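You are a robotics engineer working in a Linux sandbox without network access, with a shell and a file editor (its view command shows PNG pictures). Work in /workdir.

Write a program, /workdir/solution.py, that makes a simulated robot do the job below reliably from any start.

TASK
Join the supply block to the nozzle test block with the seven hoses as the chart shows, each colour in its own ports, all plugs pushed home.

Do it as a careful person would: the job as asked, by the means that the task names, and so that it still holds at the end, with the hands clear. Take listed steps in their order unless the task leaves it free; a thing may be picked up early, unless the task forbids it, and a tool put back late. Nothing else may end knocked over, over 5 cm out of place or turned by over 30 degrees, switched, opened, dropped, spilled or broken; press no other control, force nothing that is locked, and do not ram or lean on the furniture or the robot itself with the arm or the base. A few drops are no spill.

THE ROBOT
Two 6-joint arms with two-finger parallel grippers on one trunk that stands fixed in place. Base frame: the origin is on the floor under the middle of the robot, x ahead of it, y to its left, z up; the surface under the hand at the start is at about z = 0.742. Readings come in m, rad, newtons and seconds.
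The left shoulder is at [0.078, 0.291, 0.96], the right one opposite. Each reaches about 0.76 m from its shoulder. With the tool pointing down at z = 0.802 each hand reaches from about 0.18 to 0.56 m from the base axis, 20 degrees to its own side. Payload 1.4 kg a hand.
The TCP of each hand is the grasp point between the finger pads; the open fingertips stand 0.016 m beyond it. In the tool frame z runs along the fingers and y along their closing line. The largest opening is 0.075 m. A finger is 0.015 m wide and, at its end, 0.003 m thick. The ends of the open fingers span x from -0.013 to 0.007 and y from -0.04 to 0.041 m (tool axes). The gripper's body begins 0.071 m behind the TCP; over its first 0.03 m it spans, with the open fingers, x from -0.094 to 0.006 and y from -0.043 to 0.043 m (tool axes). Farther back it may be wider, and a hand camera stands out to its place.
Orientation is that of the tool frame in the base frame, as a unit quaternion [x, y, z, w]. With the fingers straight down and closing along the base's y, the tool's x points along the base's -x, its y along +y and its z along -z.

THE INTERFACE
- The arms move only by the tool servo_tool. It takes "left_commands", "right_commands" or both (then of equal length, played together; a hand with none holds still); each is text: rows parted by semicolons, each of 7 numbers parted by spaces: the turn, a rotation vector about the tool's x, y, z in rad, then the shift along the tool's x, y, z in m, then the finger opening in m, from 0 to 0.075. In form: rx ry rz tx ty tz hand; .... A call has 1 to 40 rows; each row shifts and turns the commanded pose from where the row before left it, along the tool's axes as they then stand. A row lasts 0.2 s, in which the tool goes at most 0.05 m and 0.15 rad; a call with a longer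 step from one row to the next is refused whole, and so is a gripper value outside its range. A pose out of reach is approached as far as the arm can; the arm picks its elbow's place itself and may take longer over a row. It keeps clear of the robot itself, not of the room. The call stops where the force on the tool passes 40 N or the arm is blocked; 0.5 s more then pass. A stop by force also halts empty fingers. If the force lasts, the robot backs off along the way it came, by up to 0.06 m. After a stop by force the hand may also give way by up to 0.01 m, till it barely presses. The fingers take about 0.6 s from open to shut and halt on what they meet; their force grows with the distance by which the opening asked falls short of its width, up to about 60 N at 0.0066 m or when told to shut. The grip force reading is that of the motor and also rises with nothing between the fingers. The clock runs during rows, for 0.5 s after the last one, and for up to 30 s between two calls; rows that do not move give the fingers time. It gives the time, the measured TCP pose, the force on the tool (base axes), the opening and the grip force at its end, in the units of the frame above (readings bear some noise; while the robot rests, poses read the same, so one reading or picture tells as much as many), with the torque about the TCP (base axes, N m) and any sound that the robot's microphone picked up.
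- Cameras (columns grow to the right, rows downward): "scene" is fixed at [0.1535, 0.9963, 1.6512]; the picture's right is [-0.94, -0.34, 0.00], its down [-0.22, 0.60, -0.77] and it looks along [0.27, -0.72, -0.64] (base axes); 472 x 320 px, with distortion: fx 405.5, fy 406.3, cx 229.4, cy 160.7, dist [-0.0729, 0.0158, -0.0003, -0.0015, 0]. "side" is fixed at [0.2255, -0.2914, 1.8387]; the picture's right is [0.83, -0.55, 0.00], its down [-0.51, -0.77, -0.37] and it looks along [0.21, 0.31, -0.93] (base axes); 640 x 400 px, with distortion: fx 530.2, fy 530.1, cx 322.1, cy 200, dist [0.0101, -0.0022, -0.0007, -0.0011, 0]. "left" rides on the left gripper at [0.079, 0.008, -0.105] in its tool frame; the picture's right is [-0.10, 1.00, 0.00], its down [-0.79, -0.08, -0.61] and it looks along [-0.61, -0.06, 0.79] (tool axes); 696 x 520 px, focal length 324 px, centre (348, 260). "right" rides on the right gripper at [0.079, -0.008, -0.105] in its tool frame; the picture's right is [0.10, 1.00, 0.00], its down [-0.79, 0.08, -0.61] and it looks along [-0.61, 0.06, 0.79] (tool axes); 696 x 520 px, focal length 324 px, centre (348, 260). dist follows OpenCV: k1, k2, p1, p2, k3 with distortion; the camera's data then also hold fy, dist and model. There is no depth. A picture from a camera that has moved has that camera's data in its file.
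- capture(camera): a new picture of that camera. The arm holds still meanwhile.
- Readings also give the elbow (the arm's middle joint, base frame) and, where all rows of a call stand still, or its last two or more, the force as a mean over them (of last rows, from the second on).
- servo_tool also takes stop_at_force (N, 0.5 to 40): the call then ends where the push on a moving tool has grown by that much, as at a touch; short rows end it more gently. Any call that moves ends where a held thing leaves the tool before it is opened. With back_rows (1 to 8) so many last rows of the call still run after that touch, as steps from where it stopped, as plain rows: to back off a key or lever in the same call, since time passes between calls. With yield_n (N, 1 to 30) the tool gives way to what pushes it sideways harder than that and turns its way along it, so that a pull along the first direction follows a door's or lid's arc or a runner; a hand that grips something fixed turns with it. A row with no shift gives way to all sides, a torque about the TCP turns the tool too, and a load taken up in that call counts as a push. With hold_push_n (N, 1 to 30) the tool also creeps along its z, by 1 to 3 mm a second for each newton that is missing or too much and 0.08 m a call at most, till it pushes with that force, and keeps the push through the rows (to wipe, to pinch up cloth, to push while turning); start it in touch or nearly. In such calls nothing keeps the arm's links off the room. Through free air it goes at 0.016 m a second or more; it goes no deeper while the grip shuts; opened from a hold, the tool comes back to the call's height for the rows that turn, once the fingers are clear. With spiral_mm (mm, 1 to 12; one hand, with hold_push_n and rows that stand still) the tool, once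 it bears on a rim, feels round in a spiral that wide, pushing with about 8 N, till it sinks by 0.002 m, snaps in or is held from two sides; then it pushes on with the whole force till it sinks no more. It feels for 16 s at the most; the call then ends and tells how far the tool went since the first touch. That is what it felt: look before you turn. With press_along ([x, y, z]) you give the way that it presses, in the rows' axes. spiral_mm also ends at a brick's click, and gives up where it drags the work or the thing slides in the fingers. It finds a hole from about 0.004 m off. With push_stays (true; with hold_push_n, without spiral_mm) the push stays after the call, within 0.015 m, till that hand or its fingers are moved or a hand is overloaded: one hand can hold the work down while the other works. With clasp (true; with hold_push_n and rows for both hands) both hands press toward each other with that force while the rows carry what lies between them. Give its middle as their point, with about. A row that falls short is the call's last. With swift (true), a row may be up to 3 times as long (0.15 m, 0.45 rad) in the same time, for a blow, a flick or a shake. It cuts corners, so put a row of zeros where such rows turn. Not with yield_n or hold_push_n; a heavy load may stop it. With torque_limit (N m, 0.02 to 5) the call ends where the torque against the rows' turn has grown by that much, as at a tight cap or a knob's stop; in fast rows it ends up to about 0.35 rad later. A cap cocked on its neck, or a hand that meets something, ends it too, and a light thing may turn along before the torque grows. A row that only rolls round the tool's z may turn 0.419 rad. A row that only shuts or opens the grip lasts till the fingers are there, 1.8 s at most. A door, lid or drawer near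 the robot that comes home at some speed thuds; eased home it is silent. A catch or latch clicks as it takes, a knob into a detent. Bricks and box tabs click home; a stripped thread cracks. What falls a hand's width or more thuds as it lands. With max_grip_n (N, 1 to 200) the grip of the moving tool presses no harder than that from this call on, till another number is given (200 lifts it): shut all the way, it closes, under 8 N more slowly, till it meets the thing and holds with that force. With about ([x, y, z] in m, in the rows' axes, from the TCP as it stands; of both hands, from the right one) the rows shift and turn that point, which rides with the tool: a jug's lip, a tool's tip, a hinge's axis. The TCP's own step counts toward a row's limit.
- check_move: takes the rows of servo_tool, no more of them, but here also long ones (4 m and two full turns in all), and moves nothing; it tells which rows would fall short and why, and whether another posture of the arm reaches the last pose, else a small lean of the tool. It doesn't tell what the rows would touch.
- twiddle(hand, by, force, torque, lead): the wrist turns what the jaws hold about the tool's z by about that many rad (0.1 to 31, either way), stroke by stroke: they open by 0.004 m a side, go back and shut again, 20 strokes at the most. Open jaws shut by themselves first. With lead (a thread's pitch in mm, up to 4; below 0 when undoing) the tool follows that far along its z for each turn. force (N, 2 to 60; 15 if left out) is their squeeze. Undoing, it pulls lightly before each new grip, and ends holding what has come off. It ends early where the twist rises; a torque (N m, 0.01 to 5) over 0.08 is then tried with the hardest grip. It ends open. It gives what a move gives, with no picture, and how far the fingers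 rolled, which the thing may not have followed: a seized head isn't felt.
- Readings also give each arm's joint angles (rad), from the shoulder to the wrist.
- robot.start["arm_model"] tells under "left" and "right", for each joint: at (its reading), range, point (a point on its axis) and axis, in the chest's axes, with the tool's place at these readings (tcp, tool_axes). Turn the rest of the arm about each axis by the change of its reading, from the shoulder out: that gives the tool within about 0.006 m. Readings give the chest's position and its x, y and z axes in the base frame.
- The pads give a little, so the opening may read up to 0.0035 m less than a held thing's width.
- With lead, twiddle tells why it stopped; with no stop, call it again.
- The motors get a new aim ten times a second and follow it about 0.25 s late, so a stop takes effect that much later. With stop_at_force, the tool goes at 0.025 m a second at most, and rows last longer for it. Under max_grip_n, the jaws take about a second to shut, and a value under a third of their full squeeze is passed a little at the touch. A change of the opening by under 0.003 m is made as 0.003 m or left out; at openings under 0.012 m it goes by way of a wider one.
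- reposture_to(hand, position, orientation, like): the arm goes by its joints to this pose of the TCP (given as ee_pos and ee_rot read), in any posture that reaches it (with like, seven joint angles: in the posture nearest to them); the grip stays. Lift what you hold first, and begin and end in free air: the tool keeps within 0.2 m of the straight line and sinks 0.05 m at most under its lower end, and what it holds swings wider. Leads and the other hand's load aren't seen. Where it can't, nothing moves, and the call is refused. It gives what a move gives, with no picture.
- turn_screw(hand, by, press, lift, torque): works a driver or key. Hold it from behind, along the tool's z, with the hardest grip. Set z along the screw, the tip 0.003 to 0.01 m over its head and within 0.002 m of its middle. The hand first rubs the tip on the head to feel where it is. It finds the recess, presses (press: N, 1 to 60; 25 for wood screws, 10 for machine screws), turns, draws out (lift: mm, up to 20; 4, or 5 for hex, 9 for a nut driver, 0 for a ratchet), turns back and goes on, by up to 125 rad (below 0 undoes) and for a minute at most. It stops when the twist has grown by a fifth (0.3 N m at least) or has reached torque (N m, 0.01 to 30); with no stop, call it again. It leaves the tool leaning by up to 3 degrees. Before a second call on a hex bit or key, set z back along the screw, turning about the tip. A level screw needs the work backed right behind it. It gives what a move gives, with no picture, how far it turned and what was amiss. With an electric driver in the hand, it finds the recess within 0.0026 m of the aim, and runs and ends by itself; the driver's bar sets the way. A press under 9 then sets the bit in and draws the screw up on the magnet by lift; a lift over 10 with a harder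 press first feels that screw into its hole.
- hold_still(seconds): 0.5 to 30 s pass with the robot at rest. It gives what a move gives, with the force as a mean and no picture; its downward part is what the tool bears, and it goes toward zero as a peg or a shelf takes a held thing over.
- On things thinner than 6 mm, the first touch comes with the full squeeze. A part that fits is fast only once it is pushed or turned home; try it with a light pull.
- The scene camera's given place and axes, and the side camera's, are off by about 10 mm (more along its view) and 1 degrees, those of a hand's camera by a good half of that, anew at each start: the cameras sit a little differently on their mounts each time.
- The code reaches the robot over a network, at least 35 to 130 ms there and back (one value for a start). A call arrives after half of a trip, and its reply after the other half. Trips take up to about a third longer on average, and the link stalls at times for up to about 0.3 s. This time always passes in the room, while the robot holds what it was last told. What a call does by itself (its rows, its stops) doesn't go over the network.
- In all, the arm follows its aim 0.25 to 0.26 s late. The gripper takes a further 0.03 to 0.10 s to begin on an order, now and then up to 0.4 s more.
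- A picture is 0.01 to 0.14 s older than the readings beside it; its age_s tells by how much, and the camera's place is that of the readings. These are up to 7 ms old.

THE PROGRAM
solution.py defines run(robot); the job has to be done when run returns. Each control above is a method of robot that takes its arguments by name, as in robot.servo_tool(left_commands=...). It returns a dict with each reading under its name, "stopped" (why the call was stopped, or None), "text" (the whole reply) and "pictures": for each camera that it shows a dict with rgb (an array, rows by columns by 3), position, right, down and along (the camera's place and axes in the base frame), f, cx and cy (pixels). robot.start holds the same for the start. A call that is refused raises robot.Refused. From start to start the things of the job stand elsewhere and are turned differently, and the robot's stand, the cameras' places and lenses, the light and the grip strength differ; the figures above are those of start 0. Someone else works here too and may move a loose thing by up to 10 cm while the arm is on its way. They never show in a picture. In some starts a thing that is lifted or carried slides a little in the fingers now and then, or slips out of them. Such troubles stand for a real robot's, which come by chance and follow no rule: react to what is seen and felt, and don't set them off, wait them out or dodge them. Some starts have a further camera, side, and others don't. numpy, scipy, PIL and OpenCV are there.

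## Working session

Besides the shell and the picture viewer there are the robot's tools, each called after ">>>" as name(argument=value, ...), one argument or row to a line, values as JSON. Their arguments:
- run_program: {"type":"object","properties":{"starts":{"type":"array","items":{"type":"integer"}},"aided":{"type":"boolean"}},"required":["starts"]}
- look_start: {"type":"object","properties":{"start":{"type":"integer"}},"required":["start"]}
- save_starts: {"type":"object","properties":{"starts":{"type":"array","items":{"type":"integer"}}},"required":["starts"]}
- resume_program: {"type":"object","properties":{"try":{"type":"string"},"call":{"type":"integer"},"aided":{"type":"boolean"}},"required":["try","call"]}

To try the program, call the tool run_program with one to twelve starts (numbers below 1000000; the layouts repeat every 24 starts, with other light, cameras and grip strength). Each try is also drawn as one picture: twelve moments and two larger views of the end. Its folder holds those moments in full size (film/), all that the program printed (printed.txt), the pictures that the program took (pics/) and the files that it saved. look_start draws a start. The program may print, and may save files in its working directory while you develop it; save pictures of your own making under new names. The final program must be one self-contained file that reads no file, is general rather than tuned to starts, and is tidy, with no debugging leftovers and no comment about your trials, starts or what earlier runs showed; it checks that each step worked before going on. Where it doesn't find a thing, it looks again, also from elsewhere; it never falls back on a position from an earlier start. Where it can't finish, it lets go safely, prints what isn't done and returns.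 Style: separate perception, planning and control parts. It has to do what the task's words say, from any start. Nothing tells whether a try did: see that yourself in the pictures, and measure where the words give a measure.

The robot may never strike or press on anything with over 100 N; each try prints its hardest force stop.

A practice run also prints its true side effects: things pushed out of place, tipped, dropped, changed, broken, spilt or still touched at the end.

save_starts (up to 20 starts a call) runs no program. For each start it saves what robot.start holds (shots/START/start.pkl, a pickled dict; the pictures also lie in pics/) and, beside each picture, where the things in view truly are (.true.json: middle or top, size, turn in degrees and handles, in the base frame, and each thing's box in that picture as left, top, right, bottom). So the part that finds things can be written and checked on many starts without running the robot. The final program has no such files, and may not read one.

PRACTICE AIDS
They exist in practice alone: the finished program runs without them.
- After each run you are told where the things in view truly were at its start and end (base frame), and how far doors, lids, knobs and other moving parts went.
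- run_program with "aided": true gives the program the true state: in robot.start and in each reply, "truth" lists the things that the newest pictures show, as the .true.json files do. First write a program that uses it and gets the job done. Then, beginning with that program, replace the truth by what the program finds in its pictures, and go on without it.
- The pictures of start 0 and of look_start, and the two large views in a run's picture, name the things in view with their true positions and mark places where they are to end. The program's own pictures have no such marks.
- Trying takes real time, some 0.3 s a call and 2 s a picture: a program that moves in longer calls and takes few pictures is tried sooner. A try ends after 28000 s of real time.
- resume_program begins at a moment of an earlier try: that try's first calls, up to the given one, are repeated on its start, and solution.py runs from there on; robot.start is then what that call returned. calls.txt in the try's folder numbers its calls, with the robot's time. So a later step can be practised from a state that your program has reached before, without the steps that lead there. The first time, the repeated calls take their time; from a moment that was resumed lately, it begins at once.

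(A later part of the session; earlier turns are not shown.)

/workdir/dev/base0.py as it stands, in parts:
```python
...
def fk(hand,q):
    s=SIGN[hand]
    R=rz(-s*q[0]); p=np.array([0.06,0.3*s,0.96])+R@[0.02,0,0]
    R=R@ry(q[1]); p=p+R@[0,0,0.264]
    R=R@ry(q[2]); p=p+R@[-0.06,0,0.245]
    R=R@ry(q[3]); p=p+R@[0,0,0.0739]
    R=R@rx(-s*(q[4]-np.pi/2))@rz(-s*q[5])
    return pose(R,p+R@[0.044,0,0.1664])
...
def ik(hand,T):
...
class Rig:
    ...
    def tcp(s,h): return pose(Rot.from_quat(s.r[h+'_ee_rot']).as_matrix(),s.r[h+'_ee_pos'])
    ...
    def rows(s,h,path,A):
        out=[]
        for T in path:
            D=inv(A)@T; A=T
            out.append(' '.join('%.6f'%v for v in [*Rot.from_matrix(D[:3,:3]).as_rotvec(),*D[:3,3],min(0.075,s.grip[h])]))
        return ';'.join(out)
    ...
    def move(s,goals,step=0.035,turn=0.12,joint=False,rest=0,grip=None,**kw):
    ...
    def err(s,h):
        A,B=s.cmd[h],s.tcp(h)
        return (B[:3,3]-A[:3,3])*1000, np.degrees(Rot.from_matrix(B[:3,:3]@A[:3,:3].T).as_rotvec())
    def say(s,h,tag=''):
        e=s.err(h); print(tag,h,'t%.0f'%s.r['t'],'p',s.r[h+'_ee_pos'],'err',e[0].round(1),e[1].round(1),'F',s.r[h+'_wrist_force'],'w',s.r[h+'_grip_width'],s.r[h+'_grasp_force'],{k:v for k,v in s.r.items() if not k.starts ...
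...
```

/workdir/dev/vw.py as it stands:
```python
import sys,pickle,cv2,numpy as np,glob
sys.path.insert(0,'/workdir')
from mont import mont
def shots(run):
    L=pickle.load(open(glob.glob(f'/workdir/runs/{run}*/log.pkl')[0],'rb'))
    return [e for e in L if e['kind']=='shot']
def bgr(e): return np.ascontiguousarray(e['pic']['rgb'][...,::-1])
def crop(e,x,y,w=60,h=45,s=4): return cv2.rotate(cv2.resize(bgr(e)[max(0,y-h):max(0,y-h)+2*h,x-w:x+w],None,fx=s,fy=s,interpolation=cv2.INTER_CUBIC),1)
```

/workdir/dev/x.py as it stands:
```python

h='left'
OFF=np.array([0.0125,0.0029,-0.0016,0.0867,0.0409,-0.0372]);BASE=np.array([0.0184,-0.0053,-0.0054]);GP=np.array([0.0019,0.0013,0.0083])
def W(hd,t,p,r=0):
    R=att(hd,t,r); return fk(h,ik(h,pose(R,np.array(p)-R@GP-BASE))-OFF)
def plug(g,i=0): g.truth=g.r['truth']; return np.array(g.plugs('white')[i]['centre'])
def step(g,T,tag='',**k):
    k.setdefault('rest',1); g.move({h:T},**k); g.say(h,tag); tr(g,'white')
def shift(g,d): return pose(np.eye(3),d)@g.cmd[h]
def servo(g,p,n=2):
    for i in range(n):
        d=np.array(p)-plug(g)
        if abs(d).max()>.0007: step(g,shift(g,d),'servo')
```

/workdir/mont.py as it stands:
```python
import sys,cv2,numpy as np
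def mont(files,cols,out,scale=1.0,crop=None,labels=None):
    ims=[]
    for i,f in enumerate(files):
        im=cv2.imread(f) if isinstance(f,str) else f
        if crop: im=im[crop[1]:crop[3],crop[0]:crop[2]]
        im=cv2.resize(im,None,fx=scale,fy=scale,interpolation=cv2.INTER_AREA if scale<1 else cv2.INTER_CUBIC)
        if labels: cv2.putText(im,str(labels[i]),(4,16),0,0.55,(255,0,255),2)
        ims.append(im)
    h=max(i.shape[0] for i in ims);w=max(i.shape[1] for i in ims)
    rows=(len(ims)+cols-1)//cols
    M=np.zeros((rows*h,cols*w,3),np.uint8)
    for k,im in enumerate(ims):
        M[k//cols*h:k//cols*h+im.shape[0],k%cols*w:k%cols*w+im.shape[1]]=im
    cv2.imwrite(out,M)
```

View /workdir/v/a.png

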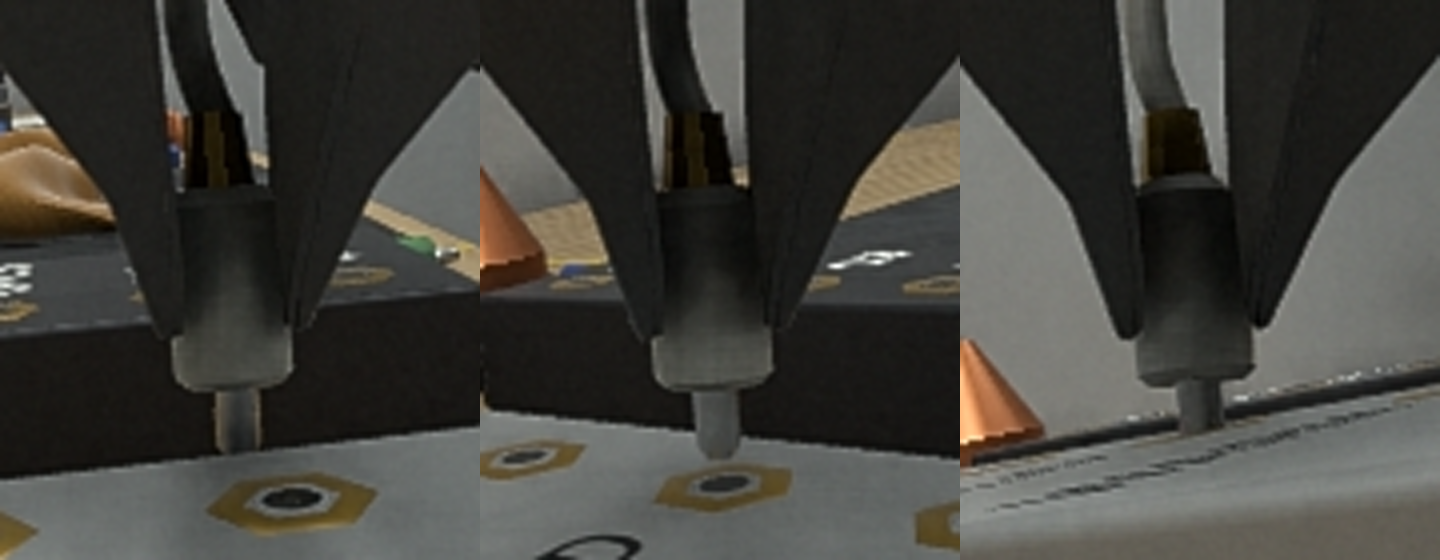

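```bash
cd /workdir; cat >> dev/base0.py <<'E'
KP=np.array([80,80,80,10,10,10.])
def jac(h,q,p=(0,0,0)):
    p=np.r_[p,1];T=fk(h,q)
    return np.array([((fk(h,q+1e-6*np.eye(6)[i])-T)@p)[:3]/1e-6 for i in range(6)]).T
def play(g,Q,**kw):
    paths={h:[fk(h,q) for q in qs] for h,qs in Q.items()}
    g.r=g.robot.servo_tool(**{h+'_commands':g.rows(h,P,g.cmd[h]) for h,P in paths.items()},**kw)
    for h,P in paths.items(): g.cmd[h]=P[-1]
    g.log.append(dict(kind='move',cmd=dict(g.cmd),r={k:v for k,v in g.r.items() if k not in('pictures',)},kw=kw))
    if g.r['stopped']:
        print('STOPPED',g.r['stopped'])
        for h in paths: g.cmd[h]=g.tcp(h)
E
cat > dev/cmdat.py <<'E'
import sys
from vw import *
L=pickle.load(open(glob.glob(f'/workdir/runs/{sys.argv[1]}*/log.pkl')[0],'rb'));t=float(sys.argv[2])
e=[e for e in L if e['kind']=='move' and e['r']['t']<t+.3][-1]
print('CMD=',{h:T.tolist() for h,T in e['cmd'].items()})
E
cat > dev/e5.py <<'E'
def main(g):
    g.grip[h]=0
    GP[:]=[-.003,.0013,.0133]; OFF[5]=-.074
    g.move({h:shift(g,(0,0,.02))},stop_at_force=0.5); g.say(h)
    rng=np.random.default_rng(0)
    FR=np.array([.005,.01,.008,.02,.02,.01])
    q0=ik(h,W(-45,47,(.4224,.057,.83)))
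    for name,pat in [('plain',[0,0,0,0,0]),('d1',[3,-2.2,1.5,-.8,0]),('d2',[1.5,-1.2,.9,-.6,0]),('d3',[2,-1.2,0])]:
        for i in range(4):
            q=q0+rng.normal(size=6)*[.01,.01,.01,.03,.03,.03]
            play(g,{h:[q+a*FR for a in pat]}); print(name,((g.q(h)-q)*1000).round(),g.err(h)[0].round(1))
    for j in range(6):
        q=g.q(h)
        play(g,{h:[q+np.eye(6)[j]*FR*a for a in (1,2,3,4)]}); a=(g.q(h)-q-np.eye(6)[j]*FR*4)
        play(g,{h:[q+np.eye(6)[j]*FR*a for a in (3,2,1,0)]}); print(j,(a*1000).round(),((g.q(h)-q)*1000).round())
E
cat dev/base0.py dev/x.py dev/e5.py > solution.py
```

```text
(no output)
```

>>> resume_program(
  try="010_start15",
  call=46,
  aided=true,
)

```text
start 15: the program crashed; ended at 62 s after 6 calls; force stops 0; side effects: hs white a is still touched; picture: runs/012_start15/film.png
truly, at the start (base frame, m): white hose middle [0.462, 0.285, 0.744]; white hose plug middle [0.314, 0.285, 0.747], turned 90.0 degrees; white hose plug middle [0.61, 0.285, 0.747], turned 90.0 degrees; yellow hose middle [0.45, 0.246, 0.744]; yellow hose plug middle [0.302, 0.243, 0.747], turned 91.0 degrees; yellow hose plug middle [0.598, 0.249, 0.747], turned 91.0 degrees; orange hose middle [0.455, 0.187, 0.744]; orange hose plug middle [0.307, 0.187, 0.747], turned 90.0 degrees; orange hose plug middle [0.603, 0.188, 0.747], turned 90.0 degrees; black hose middle [0.439, 0.152, 0.744]; black hose plug middle [0.29, 0.156, 0.747], turned 89.0 degrees; black hose plug middle [0.587, 0.149, 0.747], turned 89.0 degrees; blue hose middle [0.554, -0.184, 0.744]; blue hose plug middle [0.407, -0.16, 0.747], turned 81.0 degrees; blue hose plug middle [0.701, -0.204, 0.747], turned 84.0 degrees; red hose middle [0.487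, -0.225, 0.744]
truly, at the end (base frame, m): white hose middle [0.5, 0.044, 0.85]; white hose plug middle [0.415, 0.057, 0.822], turned 22.0 degrees; white hose plug middle [0.601, 0.029, 0.758], turned 149.0 degrees; yellow hose middle [0.45, 0.245, 0.744]; yellow hose plug middle [0.302, 0.243, 0.747], turned 91.0 degrees; yellow hose plug middle [0.599, 0.247, 0.747], turned 92.0 degrees; orange hose middle [0.455, 0.18, 0.744]; orange hose plug middle [0.307, 0.188, 0.747], turned 90.0 degrees; orange hose plug middle [0.603, 0.162, 0.747], turned 82.0 degrees; black hose middle [0.439, 0.152, 0.744]; black hose plug middle [0.29, 0.156, 0.747], turned 89.0 degrees; black hose plug middle [0.587, 0.147, 0.747], turned 88.0 degrees; blue hose middle [0.554, -0.184, 0.744]; blue hose plug middle [0.407, -0.16, 0.747], turned 81.0 degrees; blue hose plug middle [0.701, -0.204, 0.747], turned 84.0 degrees; red hose middle [0.487, -0.225, 0.744]
Traceback (most recent call last):
  File "solution.py", line 95, in run
    try: main(g)
         ~~~~^^^
  File "solution.py", line 135, in main
    play(g,{h:[q+a*FR for a in pat]}); print(name,((g.q(h)-q)*1000).round(),g.err(h)[0].round(1))
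    ~~~~^^^^^^^^^^^^^^^^^^^^^^^^^^^^^
  File "solution.py", line 106, in play
    g.r=g.robot.servo_tool(**{h+'_commands':g.rows(h,P,g.cmd[h]) for h,P in paths.items()},**kw)
        ~~~~~~~~~~~~~~~~~~^^^^^^^^^^^^^^^^^^^^^^^^^^^^^^^^^^^^^^^^^^^^^^^^^^^^^^^^^^^^^^^^^^^^^^
Refused: row 2 steps farther than a row can; nothing moved
```

```bash
cd /workdir/dev; cat ../runs/012*/out.txt | sed 's/), (.*//' | grep -v '^right\|^chest\|^left_' | cut -c1-270
```

```text
STOPPED stopped in row 1 (left hand): the force on the tool changed by as much as was asked; the commanded pose now lies on the row's line, as far along as the tool got
 left t56 p [0.4043, 0.0575, 0.8257] err [0. 0. 0.] [0. 0. 0.] F [-1.9, 1.5, 1.0] w 0.0122 52.9 {'stopped in row 1 (left hand)': "the force on the tool changed by as much as was asked; the commanded pose now lies on the row's line, as far along as the tool got"}
plain [  7.   9.   9. -18.  12.   2.] [-1.3 -1.  -3.5]
plain [ 3.  3. -0. -3.  7.  5.] [ 0.3  0.  -0.8]
plain [  6.  12.   5. -11.   2.   5.] [-1.8 -1.6 -4.3]
plain [ -1.  -0.   1. -23.   6.   1.] [ 3.6 -0.8  2.6]
```

```bash
cd /workdir && ls -la . dev runs && cat dev/base0.py && cat dev/x.py && cat dev/e5.py
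```

```text
.:
total 44
drwxr-xr-x  8 agent agent 4096 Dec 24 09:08 .
drwxr-xr-x 22 root  root  4096 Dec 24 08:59 ..
drwxr-xr-x  2 agent agent 4096 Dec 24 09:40 dev
-rw-r--r--  1 agent agent  722 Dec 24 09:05 mont.py
drwxr-xr-x  2 agent agent 4096 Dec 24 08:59 pics
drwxr-xr-x 16 agent agent 4096 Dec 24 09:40 runs
drwxr-xr-x 26 agent agent 4096 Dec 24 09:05 shots
-rw-r--r--  1 agent agent 7239 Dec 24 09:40 solution.py
drwxr-xr-x  3 agent agent 4096 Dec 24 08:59 start0
drwxr-xr-x  2 agent agent 4096 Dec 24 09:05 v

dev:
total 156
drwxr-xr-x 2 agent agent  4096 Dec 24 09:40 .
drwxr-xr-x 8 agent agent  4096 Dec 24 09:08 ..
-rw-r--r-- 1 agent agent   576 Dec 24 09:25 004_start10.npy
-rw-r--r-- 1 agent agent  5360 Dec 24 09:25 004_start10.pkl
-rw-r--r-- 1 agent agent   576 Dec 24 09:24 004_start15.npy
-rw-r--r-- 1 agent agent  6085 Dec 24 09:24 004_start15.pkl
-rw-r--r-- 1 agent agent  5822 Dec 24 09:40 base0.py
-rw-r--r-- 1 agent agent   249 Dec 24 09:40 cmdat.py
-rw-r--r-- 1 agent agent  1280 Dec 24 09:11 d1.py
-rw-r--r-- 1 agent agent  2172 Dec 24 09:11 d2.py
-rw-r--r-- 1 agent agent  2956 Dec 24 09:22 d3.py
-rw-r--r-- 1 agent agent  3403 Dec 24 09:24 d4.py
-rw-r--r-- 1 agent agent  1121 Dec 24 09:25 d5.py
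-rw-r--r-- 1 agent agent   608 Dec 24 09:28 d6.py
-rw-r--r-- 1 agent agent  1396 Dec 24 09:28 d7.py
-rw-r--r-- 1 agent agent  1099 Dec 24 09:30 d8.py
-rw-r--r-- 1 agent agent   597 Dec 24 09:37 d9.py
-rw-r--r-- 1 agent agent  1104 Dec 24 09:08 e1.py
-rw-r--r-- 1 agent agent  1048 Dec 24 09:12 e2.py
-rw-r--r-- 1 agent agent   643 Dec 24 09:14 e3.py
-rw-r--r-- 1 agent agent  1072 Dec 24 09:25 e4.py
-rw-r--r-- 1 agent agent   812 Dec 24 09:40 e5.py
-rw-r--r-- 1 agent agent 39671 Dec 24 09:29 poses.pkl
-rw-r--r-- 1 agent agent  2673 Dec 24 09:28 pv.py
-rw-r--r-- 1 agent agent   679 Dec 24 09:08 t0.py
-rw-r--r-- 1 agent agent   448 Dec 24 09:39 vw.py
-rw-r--r-- 1 agent agent   605 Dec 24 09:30 x.py

runs:
total 64
drwxr-xr-x 16 agent agent 4096 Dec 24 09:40 .
drwxr-xr-x  8 agent agent 4096 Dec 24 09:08 ..
drwxr-xr-x  4 agent agent 4096 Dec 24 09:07 003_start0
drwxr-xr-x  4 agent agent 4096 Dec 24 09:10 004_start10
drwxr-xr-x  4 agent agent 4096 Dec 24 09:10 004_start15
drwxr-xr-x  4 agent agent 4096 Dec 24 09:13 005_start15
drwxr-xr-x  4 agent agent 4096 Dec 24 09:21 006_start15
drwxr-xr-x  4 agent agent 4096 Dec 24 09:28 007_start15
drwxr-xr-x  4 agent agent 4096 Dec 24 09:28 007_start39
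drwxr-xr-x  4 agent agent 4096 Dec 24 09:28 007_start63
drwxr-xr-x  4 agent agent 4096 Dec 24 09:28 007_start87
drwxr-xr-x  4 agent agent 4096 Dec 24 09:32 008_start15
drwxr-xr-x  4 agent agent 4096 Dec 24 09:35 009_start15
drwxr-xr-x  4 agent agent 4096 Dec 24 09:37 010_start15
drwxr-xr-x  4 agent agent 4096 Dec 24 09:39 011_start15
drwxr-xr-x  4 agent agent 4096 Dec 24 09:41 012_start15
import json, time, pickle
import numpy as np, cv2
from scipy.spatial.transform import Rotation as Rot
np.set_printoptions(precision=4, suppress=True, linewidth=160)
SIGN={'left':1.0,'right':-1.0}
def unit(v): v=np.asarray(v,float); return v/np.linalg.norm(v)
def rx(a): c,s=np.cos(a),np.sin(a); return np.array([[1,0,0],[0,c,-s],[0,s,c]])
def ry(a): c,s=np.cos(a),np.sin(a); return np.array([[c,0,s],[0,1,0],[-s,0,c]])
def rz(a): c,s=np.cos(a),np.sin(a); return np.array([[c,-s,0],[s,c,0],[0,0,1]])
def pose(R,p): T=np.eye(4); T[:3,:3]=R; T[:3,3]=p; return T
def inv(T): return pose(T[:3,:3].T,-T[:3,:3].T@T[:3,3])
def att(head,tilt,roll=0): return rz(np.radians(head))@rx(np.radians(roll))@ry(np.pi-np.radians(tilt))
def fk(hand,q):
    s=SIGN[hand]
    R=rz(-s*q[0]); p=np.array([0.06,0.3*s,0.96])+R@[0.02,0,0]
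    R=R@ry(q[1]); p=p+R@[0,0,0.264]
    R=R@ry(q[2]); p=p+R@[-0.06,0,0.245]
    R=R@ry(q[3]); p=p+R@[0,0,0.0739]
    R=R@rx(-s*(q[4]-np.pi/2))@rz(-s*q[5])
    return pose(R,p+R@[0.044,0,0.1664])
LO=np.array([-2.583,-1.535,0.035,-1.535,0.035,-2.059]);HI=np.array([3.019,2.059,3.054,1.535,3.106,2.059])
def ik(hand,T):
    s=SIGN[hand];R=T[:3,:3]
    w=T[:3,3]-R@[0.044,0,0.1664]-[0.06,0.3*s,0.96]
    yaw=np.arctan2(w[1],w[0]); M=rz(-yaw)@R
    b=-np.arcsin(np.clip(M[1,2],-1,1)); a=np.arctan2(M[0,2],M[2,2])%(2*np.pi); c=np.arctan2(M[1,0],M[1,1])
    r=np.hypot(w[0],w[1])-0.02-0.0739*np.sin(a); z=w[2]-0.0739*np.cos(a)
    l1,l2=0.264,np.hypot(.245,.06); k=(r*r+z*z-l1*l1-l2*l2)/(2*l1*l2)
    if abs(k)>1: return None
    e=np.arccos(k); q2=np.arctan2(r,z)-np.arctan2(l2*np.sin(e),l1+l2*np.cos(e)); q3=e+np.arctan2(.06,.245)
    return np.array([-s*yaw,q2,q3,a-q2-q3,np.pi/2-s*b,-s*c])
def margin(hand,T):
    q=ik(hand,T)
    return -9 if q is None else min((q-LO).min(),(HI-q).min(),q[2]-0.45)
class Rig:
    def __init__(s,robot):
        s.robot=robot; s.r=robot.start; s.log=[]; s.truth=robot.start.get('truth')
        if 'left_ee_pos' not in s.r: s.r=robot.hold_still(seconds=0.5)
        s.grip={h:(s.r[h+'_grip_width'] if s.r[h+'_grasp_force']<5 else 0.0) for h in SIGN}
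        s.cmd={h:s.tcp(h) for h in SIGN}
    def tcp(s,h): return pose(Rot.from_quat(s.r[h+'_ee_rot']).as_matrix(),s.r[h+'_ee_pos'])
    def q(s,h): return np.delete(s.r[h+'_joint angles'],2)
    def rows(s,h,path,A):
        out=[]
        for T in path:
            D=inv(A)@T; A=T
            out.append(' '.join('%.6f'%v for v in [*Rot.from_matrix(D[:3,:3]).as_rotvec(),*D[:3,3],min(0.075,s.grip[h])]))
        return ';'.join(out)
    def line(s,A,B,n):
        rv=Rot.from_matrix(A[:3,:3].T@B[:3,:3]).as_rotvec()
        return [pose(A[:3,:3]@Rot.from_rotvec(rv*t).as_matrix(),A[:3,3]*(1-t)+B[:3,3]*t) for t in np.arange(1,n+1)/n]
    def move(s,goals,step=0.035,turn=0.12,joint=False,rest=0,grip=None,**kw):
        if grip: s.grip.update(grip)
        n=1
        while True:
            paths={}
            for h,B in goals.items():
                if joint:
                    qa,qb=ik(h,s.cmd[h]),ik(h,B); paths[h]=[fk(h,qa+(qb-qa)*t) for t in np.arange(1,n+1)/n]
                else: paths[h]=s.line(s.cmd[h],B,n)
            worst=0
            for h,P in paths.items():
                for A,B in zip([s.cmd[h]]+P,P):
                    D=inv(A)@B; worst=max(worst,np.linalg.norm(D[:3,3])/step,Rot.from_matrix(D[:3,:3]).magnitude()/turn)
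            if worst<=1.0001: break
            n=max(n+1,int(n*worst))
        for h in paths: paths[h]+=[paths[h][-1]]*rest
        for i in range(0,n+rest,40):
            a={h+'_commands':s.rows(h,P[i:i+40],s.cmd[h]) for h,P in paths.items()}
            s.r=s.robot.servo_tool(**a,**kw)
            for h,P in paths.items(): s.cmd[h]=P[i:i+40][-1]
            s.log.append(dict(kind='move',cmd=dict(s.cmd),r={k:v for k,v in s.r.items() if k not in('pictures',)},kw=kw))
            if s.r['stopped']:
                print('STOPPED',s.r['stopped'])
                for h in paths: s.cmd[h]=s.tcp(h)
                break
        return s.r
    def err(s,h):
        A,B=s.cmd[h],s.tcp(h)
        return (B[:3,3]-A[:3,3])*1000, np.degrees(Rot.from_matrix(B[:3,:3]@A[:3,:3].T).as_rotvec())
    def say(s,h,tag=''):
        e=s.err(h); print(tag,h,'t%.0f'%s.r['t'],'p',s.r[h+'_ee_pos'],'err',e[0].round(1),e[1].round(1),'F',s.r[h+'_wrist_force'],'w',s.r[h+'_grip_width'],s.r[h+'_grasp_force'],{k:v for k,v in s.r.items() if not k.startswith(('left','right','chest')) and k not in('t','text','truth','pictures','stopped')} or '')
    def shot(s,c,tag=''):
        r=s.robot.capture(camera=c); s.truth=r.get('truth')
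        p=r['pictures'][c]
        s.log.append(dict(kind='shot',cam=c,tag=tag,pic=p,truth=s.truth,r={k:v for k,v in s.r.items() if k not in('pictures',)}))
        return p
    def save(s): pickle.dump(s.log,open('log.pkl','wb'))
    def plugs(s,col): return [t for t in s.truth if t['name']==col+' hose plug']
P=lambda h,t,p,r=0: pose(att(h,t,r),p)
def run(robot):
    import contextlib
    g=Rig(robot)
    with open('out.txt','w') as f, contextlib.redirect_stdout(f):
        try: main(g)
        finally: g.save()
def tr(g,col):
    g.truth=g.r.get('truth')
    print('   ',col,[(t['centre'],t['yaw'],t.get('tilt')) for t in g.plugs(col)])
KP=np.array([80,80,80,10,10,10.])
def jac(h,q,p=(0,0,0)):
    p=np.r_[p,1];T=fk(h,q)
    return np.array([((fk(h,q+1e-6*np.eye(6)[i])-T)@p)[:3]/1e-6 for i in range(6)]).T
def play(g,Q,**kw):
    paths={h:[fk(h,q) for q in qs] for h,qs in Q.items()}
    g.r=g.robot.servo_tool(**{h+'_commands':g.rows(h,P,g.cmd[h]) for h,P in paths.items()},**kw)
    for h,P in paths.items(): g.cmd[h]=P[-1]
    g.log.append(dict(kind='move',cmd=dict(g.cmd),r={k:v for k,v in g.r.items() if k not in('pictures',)},kw=kw))
    if g.r['stopped']:
        print('STOPPED',g.r['stopped'])
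        for h in paths: g.cmd[h]=g.tcp(h)

h='left'
OFF=np.array([0.0125,0.0029,-0.0016,0.0867,0.0409,-0.0372]);BASE=np.array([0.0184,-0.0053,-0.0054]);GP=np.array([0.0019,0.0013,0.0083])
def W(hd,t,p,r=0):
    R=att(hd,t,r); return fk(h,ik(h,pose(R,np.array(p)-R@GP-BASE))-OFF)
def plug(g,i=0): g.truth=g.r['truth']; return np.array(g.plugs('white')[i]['centre'])
def step(g,T,tag='',**k):
    k.setdefault('rest',1); g.move({h:T},**k); g.say(h,tag); tr(g,'white')
def shift(g,d): return pose(np.eye(3),d)@g.cmd[h]
def servo(g,p,n=2):
    for i in range(n):
        d=np.array(p)-plug(g)
        if abs(d).max()>.0007: step(g,shift(g,d),'servo')
def main(g):
    g.grip[h]=0
    GP[:]=[-.003,.0013,.0133]; OFF[5]=-.074
    g.move({h:shift(g,(0,0,.02))},stop_at_force=0.5); g.say(h)
    rng=np.random.default_rng(0)
    FR=np.array([.005,.01,.008,.02,.02,.01])
    q0=ik(h,W(-45,47,(.4224,.057,.83)))
    for name,pat in [('plain',[0,0,0,0,0]),('d1',[3,-2.2,1.5,-.8,0]),('d2',[1.5,-1.2,.9,-.6,0]),('d3',[2,-1.2,0])]:
        for i in range(4):
            q=q0+rng.normal(size=6)*[.01,.01,.01,.03,.03,.03]
            play(g,{h:[q+a*FR for a in pat]}); print(name,((g.q(h)-q)*1000).round(),g.err(h)[0].round(1))
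    for j in range(6):
        q=g.q(h)
        play(g,{h:[q+np.eye(6)[j]*FR*a for a in (1,2,3,4)]}); a=(g.q(h)-q-np.eye(6)[j]*FR*4)
        play(g,{h:[q+np.eye(6)[j]*FR*a for a in (3,2,1,0)]}); print(j,(a*1000).round(),((g.q(h)-q)*1000).round())
```

```bash
cd /workdir && cat dev/pv.py && cat dev/vw.py && cat dev/cmdat.py && cat dev/d4.py
```

```text
from scipy.optimize import least_squares
X0={'left':pose(Rot.from_rotvec([-0.4957,-0.5463,1.602]).as_matrix(),[.0797,.0078,-.1042]),'right':pose(Rot.from_rotvec([-0.534,-0.4835,1.4157]).as_matrix(),[.0794,-.008,-.1046])}
def proj(C,X): Y=(np.asarray(X)-C[:3,3])@C[:3,:3]; return Y[...,:2]/np.maximum(Y[...,2:],1e-3)*324.1+[347.5,259.5]
def onplane(C,uv,z):
    d=np.concatenate([(uv-[347.5,259.5])/324.1,np.ones(uv.shape[:-1]+(1,))],-1)@C[:3,:3].T
    return C[:3,3]+d*((z-C[2,3])/np.minimum(d[...,2],-1e-3))[...,None]
def yellow(rgb):
    f=rgb.astype(np.float32)+8
    return (f[...,0]+f[...,1]-2*f[...,2])/f.sum(2)
def port_peaks(Y,C,p,rad):
    c=proj(C,p); a=np.arange(8)*np.pi/4
    e=proj(C,p+.0125*np.c_[np.cos(a),np.sin(a),0*a]); hw=np.ceil(abs(e-c).max(0)).astype(int)+1
    if hw.max()>80: return []
    ci=np.round(c).astype(int)
    u,v=np.meshgrid(*[c[k]+(np.arange(3*(2*hw[k]+1))-1)/3-hw[k] for k in(0,1)])
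    w=abs(onplane(C,np.stack([u,v],-1),p[2])-p); r=np.maximum(w[...,1],.866*w[...,0]+.5*w[...,1])
    t=cv2.resize(((r>.0043)&(r<.0078)).astype(np.float32),tuple(2*hw+1),interpolation=cv2.INTER_AREA); t=cv2.GaussianBlur(t,(0,0),.8)
    lo=np.maximum(ci-hw-rad,0);hi=np.minimum(ci+hw+rad+1,[696,520])
    if (hi-lo<2*hw+3).any(): return []
    W=Y[lo[1]:hi[1],lo[0]:hi[0]];S=cv2.matchTemplate(W,t,cv2.TM_CCOEFF_NORMED);A=cv2.matchTemplate(W,t,cv2.TM_CCOEFF)/((t-t.mean())**2).sum()
    ok=(S==cv2.dilate(S,np.ones((5,5))))&(S>.7)&(A>.12);ok[[0,-1]]=0;ok[:,[0,-1]]=0
    sub=lambda a,b,c:.5*(a-c)/(a-2*b+c)
    return [(lo+hw+[j+sub(*S[i,j-1:j+2]),i+sub(*S[i-1:i+2,j])],S[i,j]) for i,j in np.argwhere(ok)]
def pnp(C,M,P,w=1.):
    f=lambda d:C@pose(Rot.from_rotvec(d[:3]).as_matrix(),d[3:])
    s=least_squares(lambda d:np.r_[(proj(f(d),M)-P).ravel()/.15,w*d[:3]/.05,w*d[3:]/.015],np.zeros(6));return f(s.x),s.fun[:-6].std()*.15
def register(rgb,C,M,rad=40):
    Y=yellow(rgb)
    cand=[(k,uv) for k,p in enumerate(M) for uv,s in port_peaks(Y,C,p,rad)]
    if not cand: return C,np.zeros(0,int),np.zeros((0,2)),9
    K=np.array([k for k,_ in cand]);U=np.array([u for _,u in cand]);D=onplane(C,U,M[0,2])-M[K];best=None
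    for s in D:
        d=np.linalg.norm(D-s,axis=1);sel=[i for i in (np.where(K==k)[0][d[K==k].argmin()] for k in set(K)) if d[i]<.016]
        c=len(sel)-20*np.linalg.norm(s)-20*d[sel].sum()
        if best is None or c>best[0]: best=(c,sel)
    C1,r=pnp(C,M[K[best[1]]],U[best[1]],3)
    cand=[(k,uv) for k,p in enumerate(M) for uv,s in port_peaks(Y,C1,p,4) if s>.8]
    if not cand: return C,np.zeros(0,int),np.zeros((0,2)),9
    K=np.array([k for k,_ in cand]);U=np.array([u for _,u in cand])
    C,r=pnp(C,M[K],U);return C,K,U,r
import sys,pickle,cv2,numpy as np,glob
sys.path.insert(0,'/workdir')
from mont import mont
def shots(run):
    L=pickle.load(open(glob.glob(f'/workdir/runs/{run}*/log.pkl')[0],'rb'))
    return [e for e in L if e['kind']=='shot']
def bgr(e): return np.ascontiguousarray(e['pic']['rgb'][...,::-1])
def crop(e,x,y,w=60,h=45,s=4): return cv2.rotate(cv2.resize(bgr(e)[max(0,y-h):max(0,y-h)+2*h,x-w:x+w],None,fx=s,fy=s,interpolation=cv2.INTER_CUBIC),1)
import sys
from vw import *
L=pickle.load(open(glob.glob(f'/workdir/runs/{sys.argv[1]}*/log.pkl')[0],'rb'));t=float(sys.argv[2])
e=[e for e in L if e['kind']=='move' and e['r']['t']<t+.3][-1]
print('CMD=',{h:T.tolist() for h,T in e['cmd'].items()})
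from d2 import *
RES=0.0005
def hexring():
    y,x=np.mgrid[-26:27,-26:27]*RES
    r=np.hypot(x,y); t=np.where((r>.0048)&(r<.0082),1.,0); o=((r>.0088)&(r<.0125))*1.; i=(r<.0042)*1.
    return (t/t.sum()-.6*o/o.sum()-.4*i/i.sum()).astype(np.float32)
def yellow(rgb):
    f=rgb.astype(np.float32)+8
    return (f[...,0]+f[...,1]-2*f[...,2])/f.sum(2)
def rect(img,C,z,x0=.2,y0=-.25,n=(1000,1000),res=RES):
    K=np.array([[324.1,0,347.5],[0,324.1,259.5],[0,0,1]]);R=C[:3,:3].T
    H=K@np.c_[R[:,0]*res,R[:,1]*res,R@([x0,y0,z]-C[:3,3])]
    return cv2.warpPerspective(img,H,n,flags=cv2.INTER_LINEAR|cv2.WARP_INVERSE_MAP)
def find(rgb,C,z):
    W=rect(yellow(rgb),C,z); V=cv2.erode(rect(np.ones(rgb.shape[:2],np.float32),C,z),np.ones((45,45)))
    k=hexring(); S=cv2.matchTemplate(np.pad(W,26),k,cv2.TM_CCOEFF_NORMED); A=cv2.filter2D(W,-1,k)
    pk=np.argwhere((S==cv2.dilate(S,np.ones((21,21))))&(S>.65)&(A>.15)&(V>.99)); out=[]
    for i,j in pk:
        sub=lambda a,b,c:.5*(a-c)/(a-2*b+c)
        out.append([.2+RES*(j+sub(*S[i,j-1:j+2])),-.25+RES*(i+sub(*S[i-1:i+2,j])),z])
    return np.array(out).reshape(-1,3)
N=24
import functools,d2
_g=functools.lru_cache(None)(lambda h,q:d2.grav(h,np.array(q)))
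def grav(h,q): return _g(h,tuple(q))
def model(x,h,q):
    o=x[8+N*(h=='right'):][:N]
    T=fk(h,q+o[:6]+o[12:18]*grav(h,q))@X0[h]@pose(Rot.from_rotvec(o[6:9]).as_matrix(),o[9:12])
    c=np.array([.06,.3*SIGN[h],.96]);R=Rot.from_rotvec(o[21:24]).as_matrix()
    return pose(R,c-R@c+o[18:21])@T
QR={h:ik(h,pose(att(0,0),(.33,.25*SIGN[h],.77))) for h in SIGN}
def solve(run,init,sig):
    x=np.r_[init,.036,.78,np.zeros(2*N)];obs=[];x[7]=.774
    if '15' in run: x[8:14]=[.0125,0,0,.0867,.041,-.037];x[26:29]=[.018,-.005,-.005]
    S=[(i,e) for i,e in enumerate(shots(run)) if e['tag']=='survey' or i==17]
    def res(x,full=False):
        r=[(proj(model(x,h,q),pts(x,ids))-P).ravel() for i,h,q,P,ids in obs]
        if full: return r
        return np.concatenate(r+[x[8:8+N]/sig,x[8+N:]/sig,*[((model(x,h,QR[h])@inv(X0[h]@pose(Rot.from_rotvec(x[8+N*(h=='right'):][6:9]).as_matrix(),x[8+N*(h=='right'):][9:12])))[:3,3]-fk(h,QR[h])[:3,3])/.003 for h in SIGN],[(x[7]-.78)/.02,(x[6]-.036)/.00002]])
    for i,e in sorted(S,key=lambda a:(a[0] not in(2,8,9,15),a[0])):
        h=e['cam'];q=np.delete(e['r'][h+'_joint angles'],2);C=model(x,h,q);X=find(e['pic']['rgb'],C,x[7])
        if not len(X): continue
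        I=np.array([(b,k) for b in(0,1) for k in range(7)]);M=pts(x,I)
        best=None
        for s in (M[:,None]-X[None]).reshape(-1,3):
            D=np.linalg.norm(M[:,None]-X[None]-s,axis=2);c=np.minimum(D.min(0),.016).sum()+.3*np.linalg.norm(s)
            if best is None or c<best[0]: best=(c,D.argmin(0),D.min(0)<.016)
        obs.append((i,h,q,proj(C,X)[best[2]],I[best[1]][best[2]]))
        x=least_squares(res,x,loss='soft_l1',f_scale=2,max_nfev=15).x
    x=least_squares(res,x).x
    print(x[:8]);print(x[8:].reshape(8,6).round(4)); print([(o[0],len(r)//2,r.reshape(-1,2).mean(0).round(1).tolist(),float(r.reshape(-1,2).std(0).mean().round(2))) for o,r in zip(obs,res(x,True))])
    pickle.dump((x,obs),open(run+".pkl","wb"));return x
if __name__=='__main__':
  sig=np.r_[[.02]*3,[.06]*3,[.01]*3,[.004]*3,[.1]*6,[.02]*3,.02,.02,1e-4]
  for run,init in [('004_start15',[.475,-.075,0,.475,.05,0]),('004_start10',[.408,-.065,0,.408,.06,0])]:
    np.save(run+'.npy',solve(run,init,sig))
```

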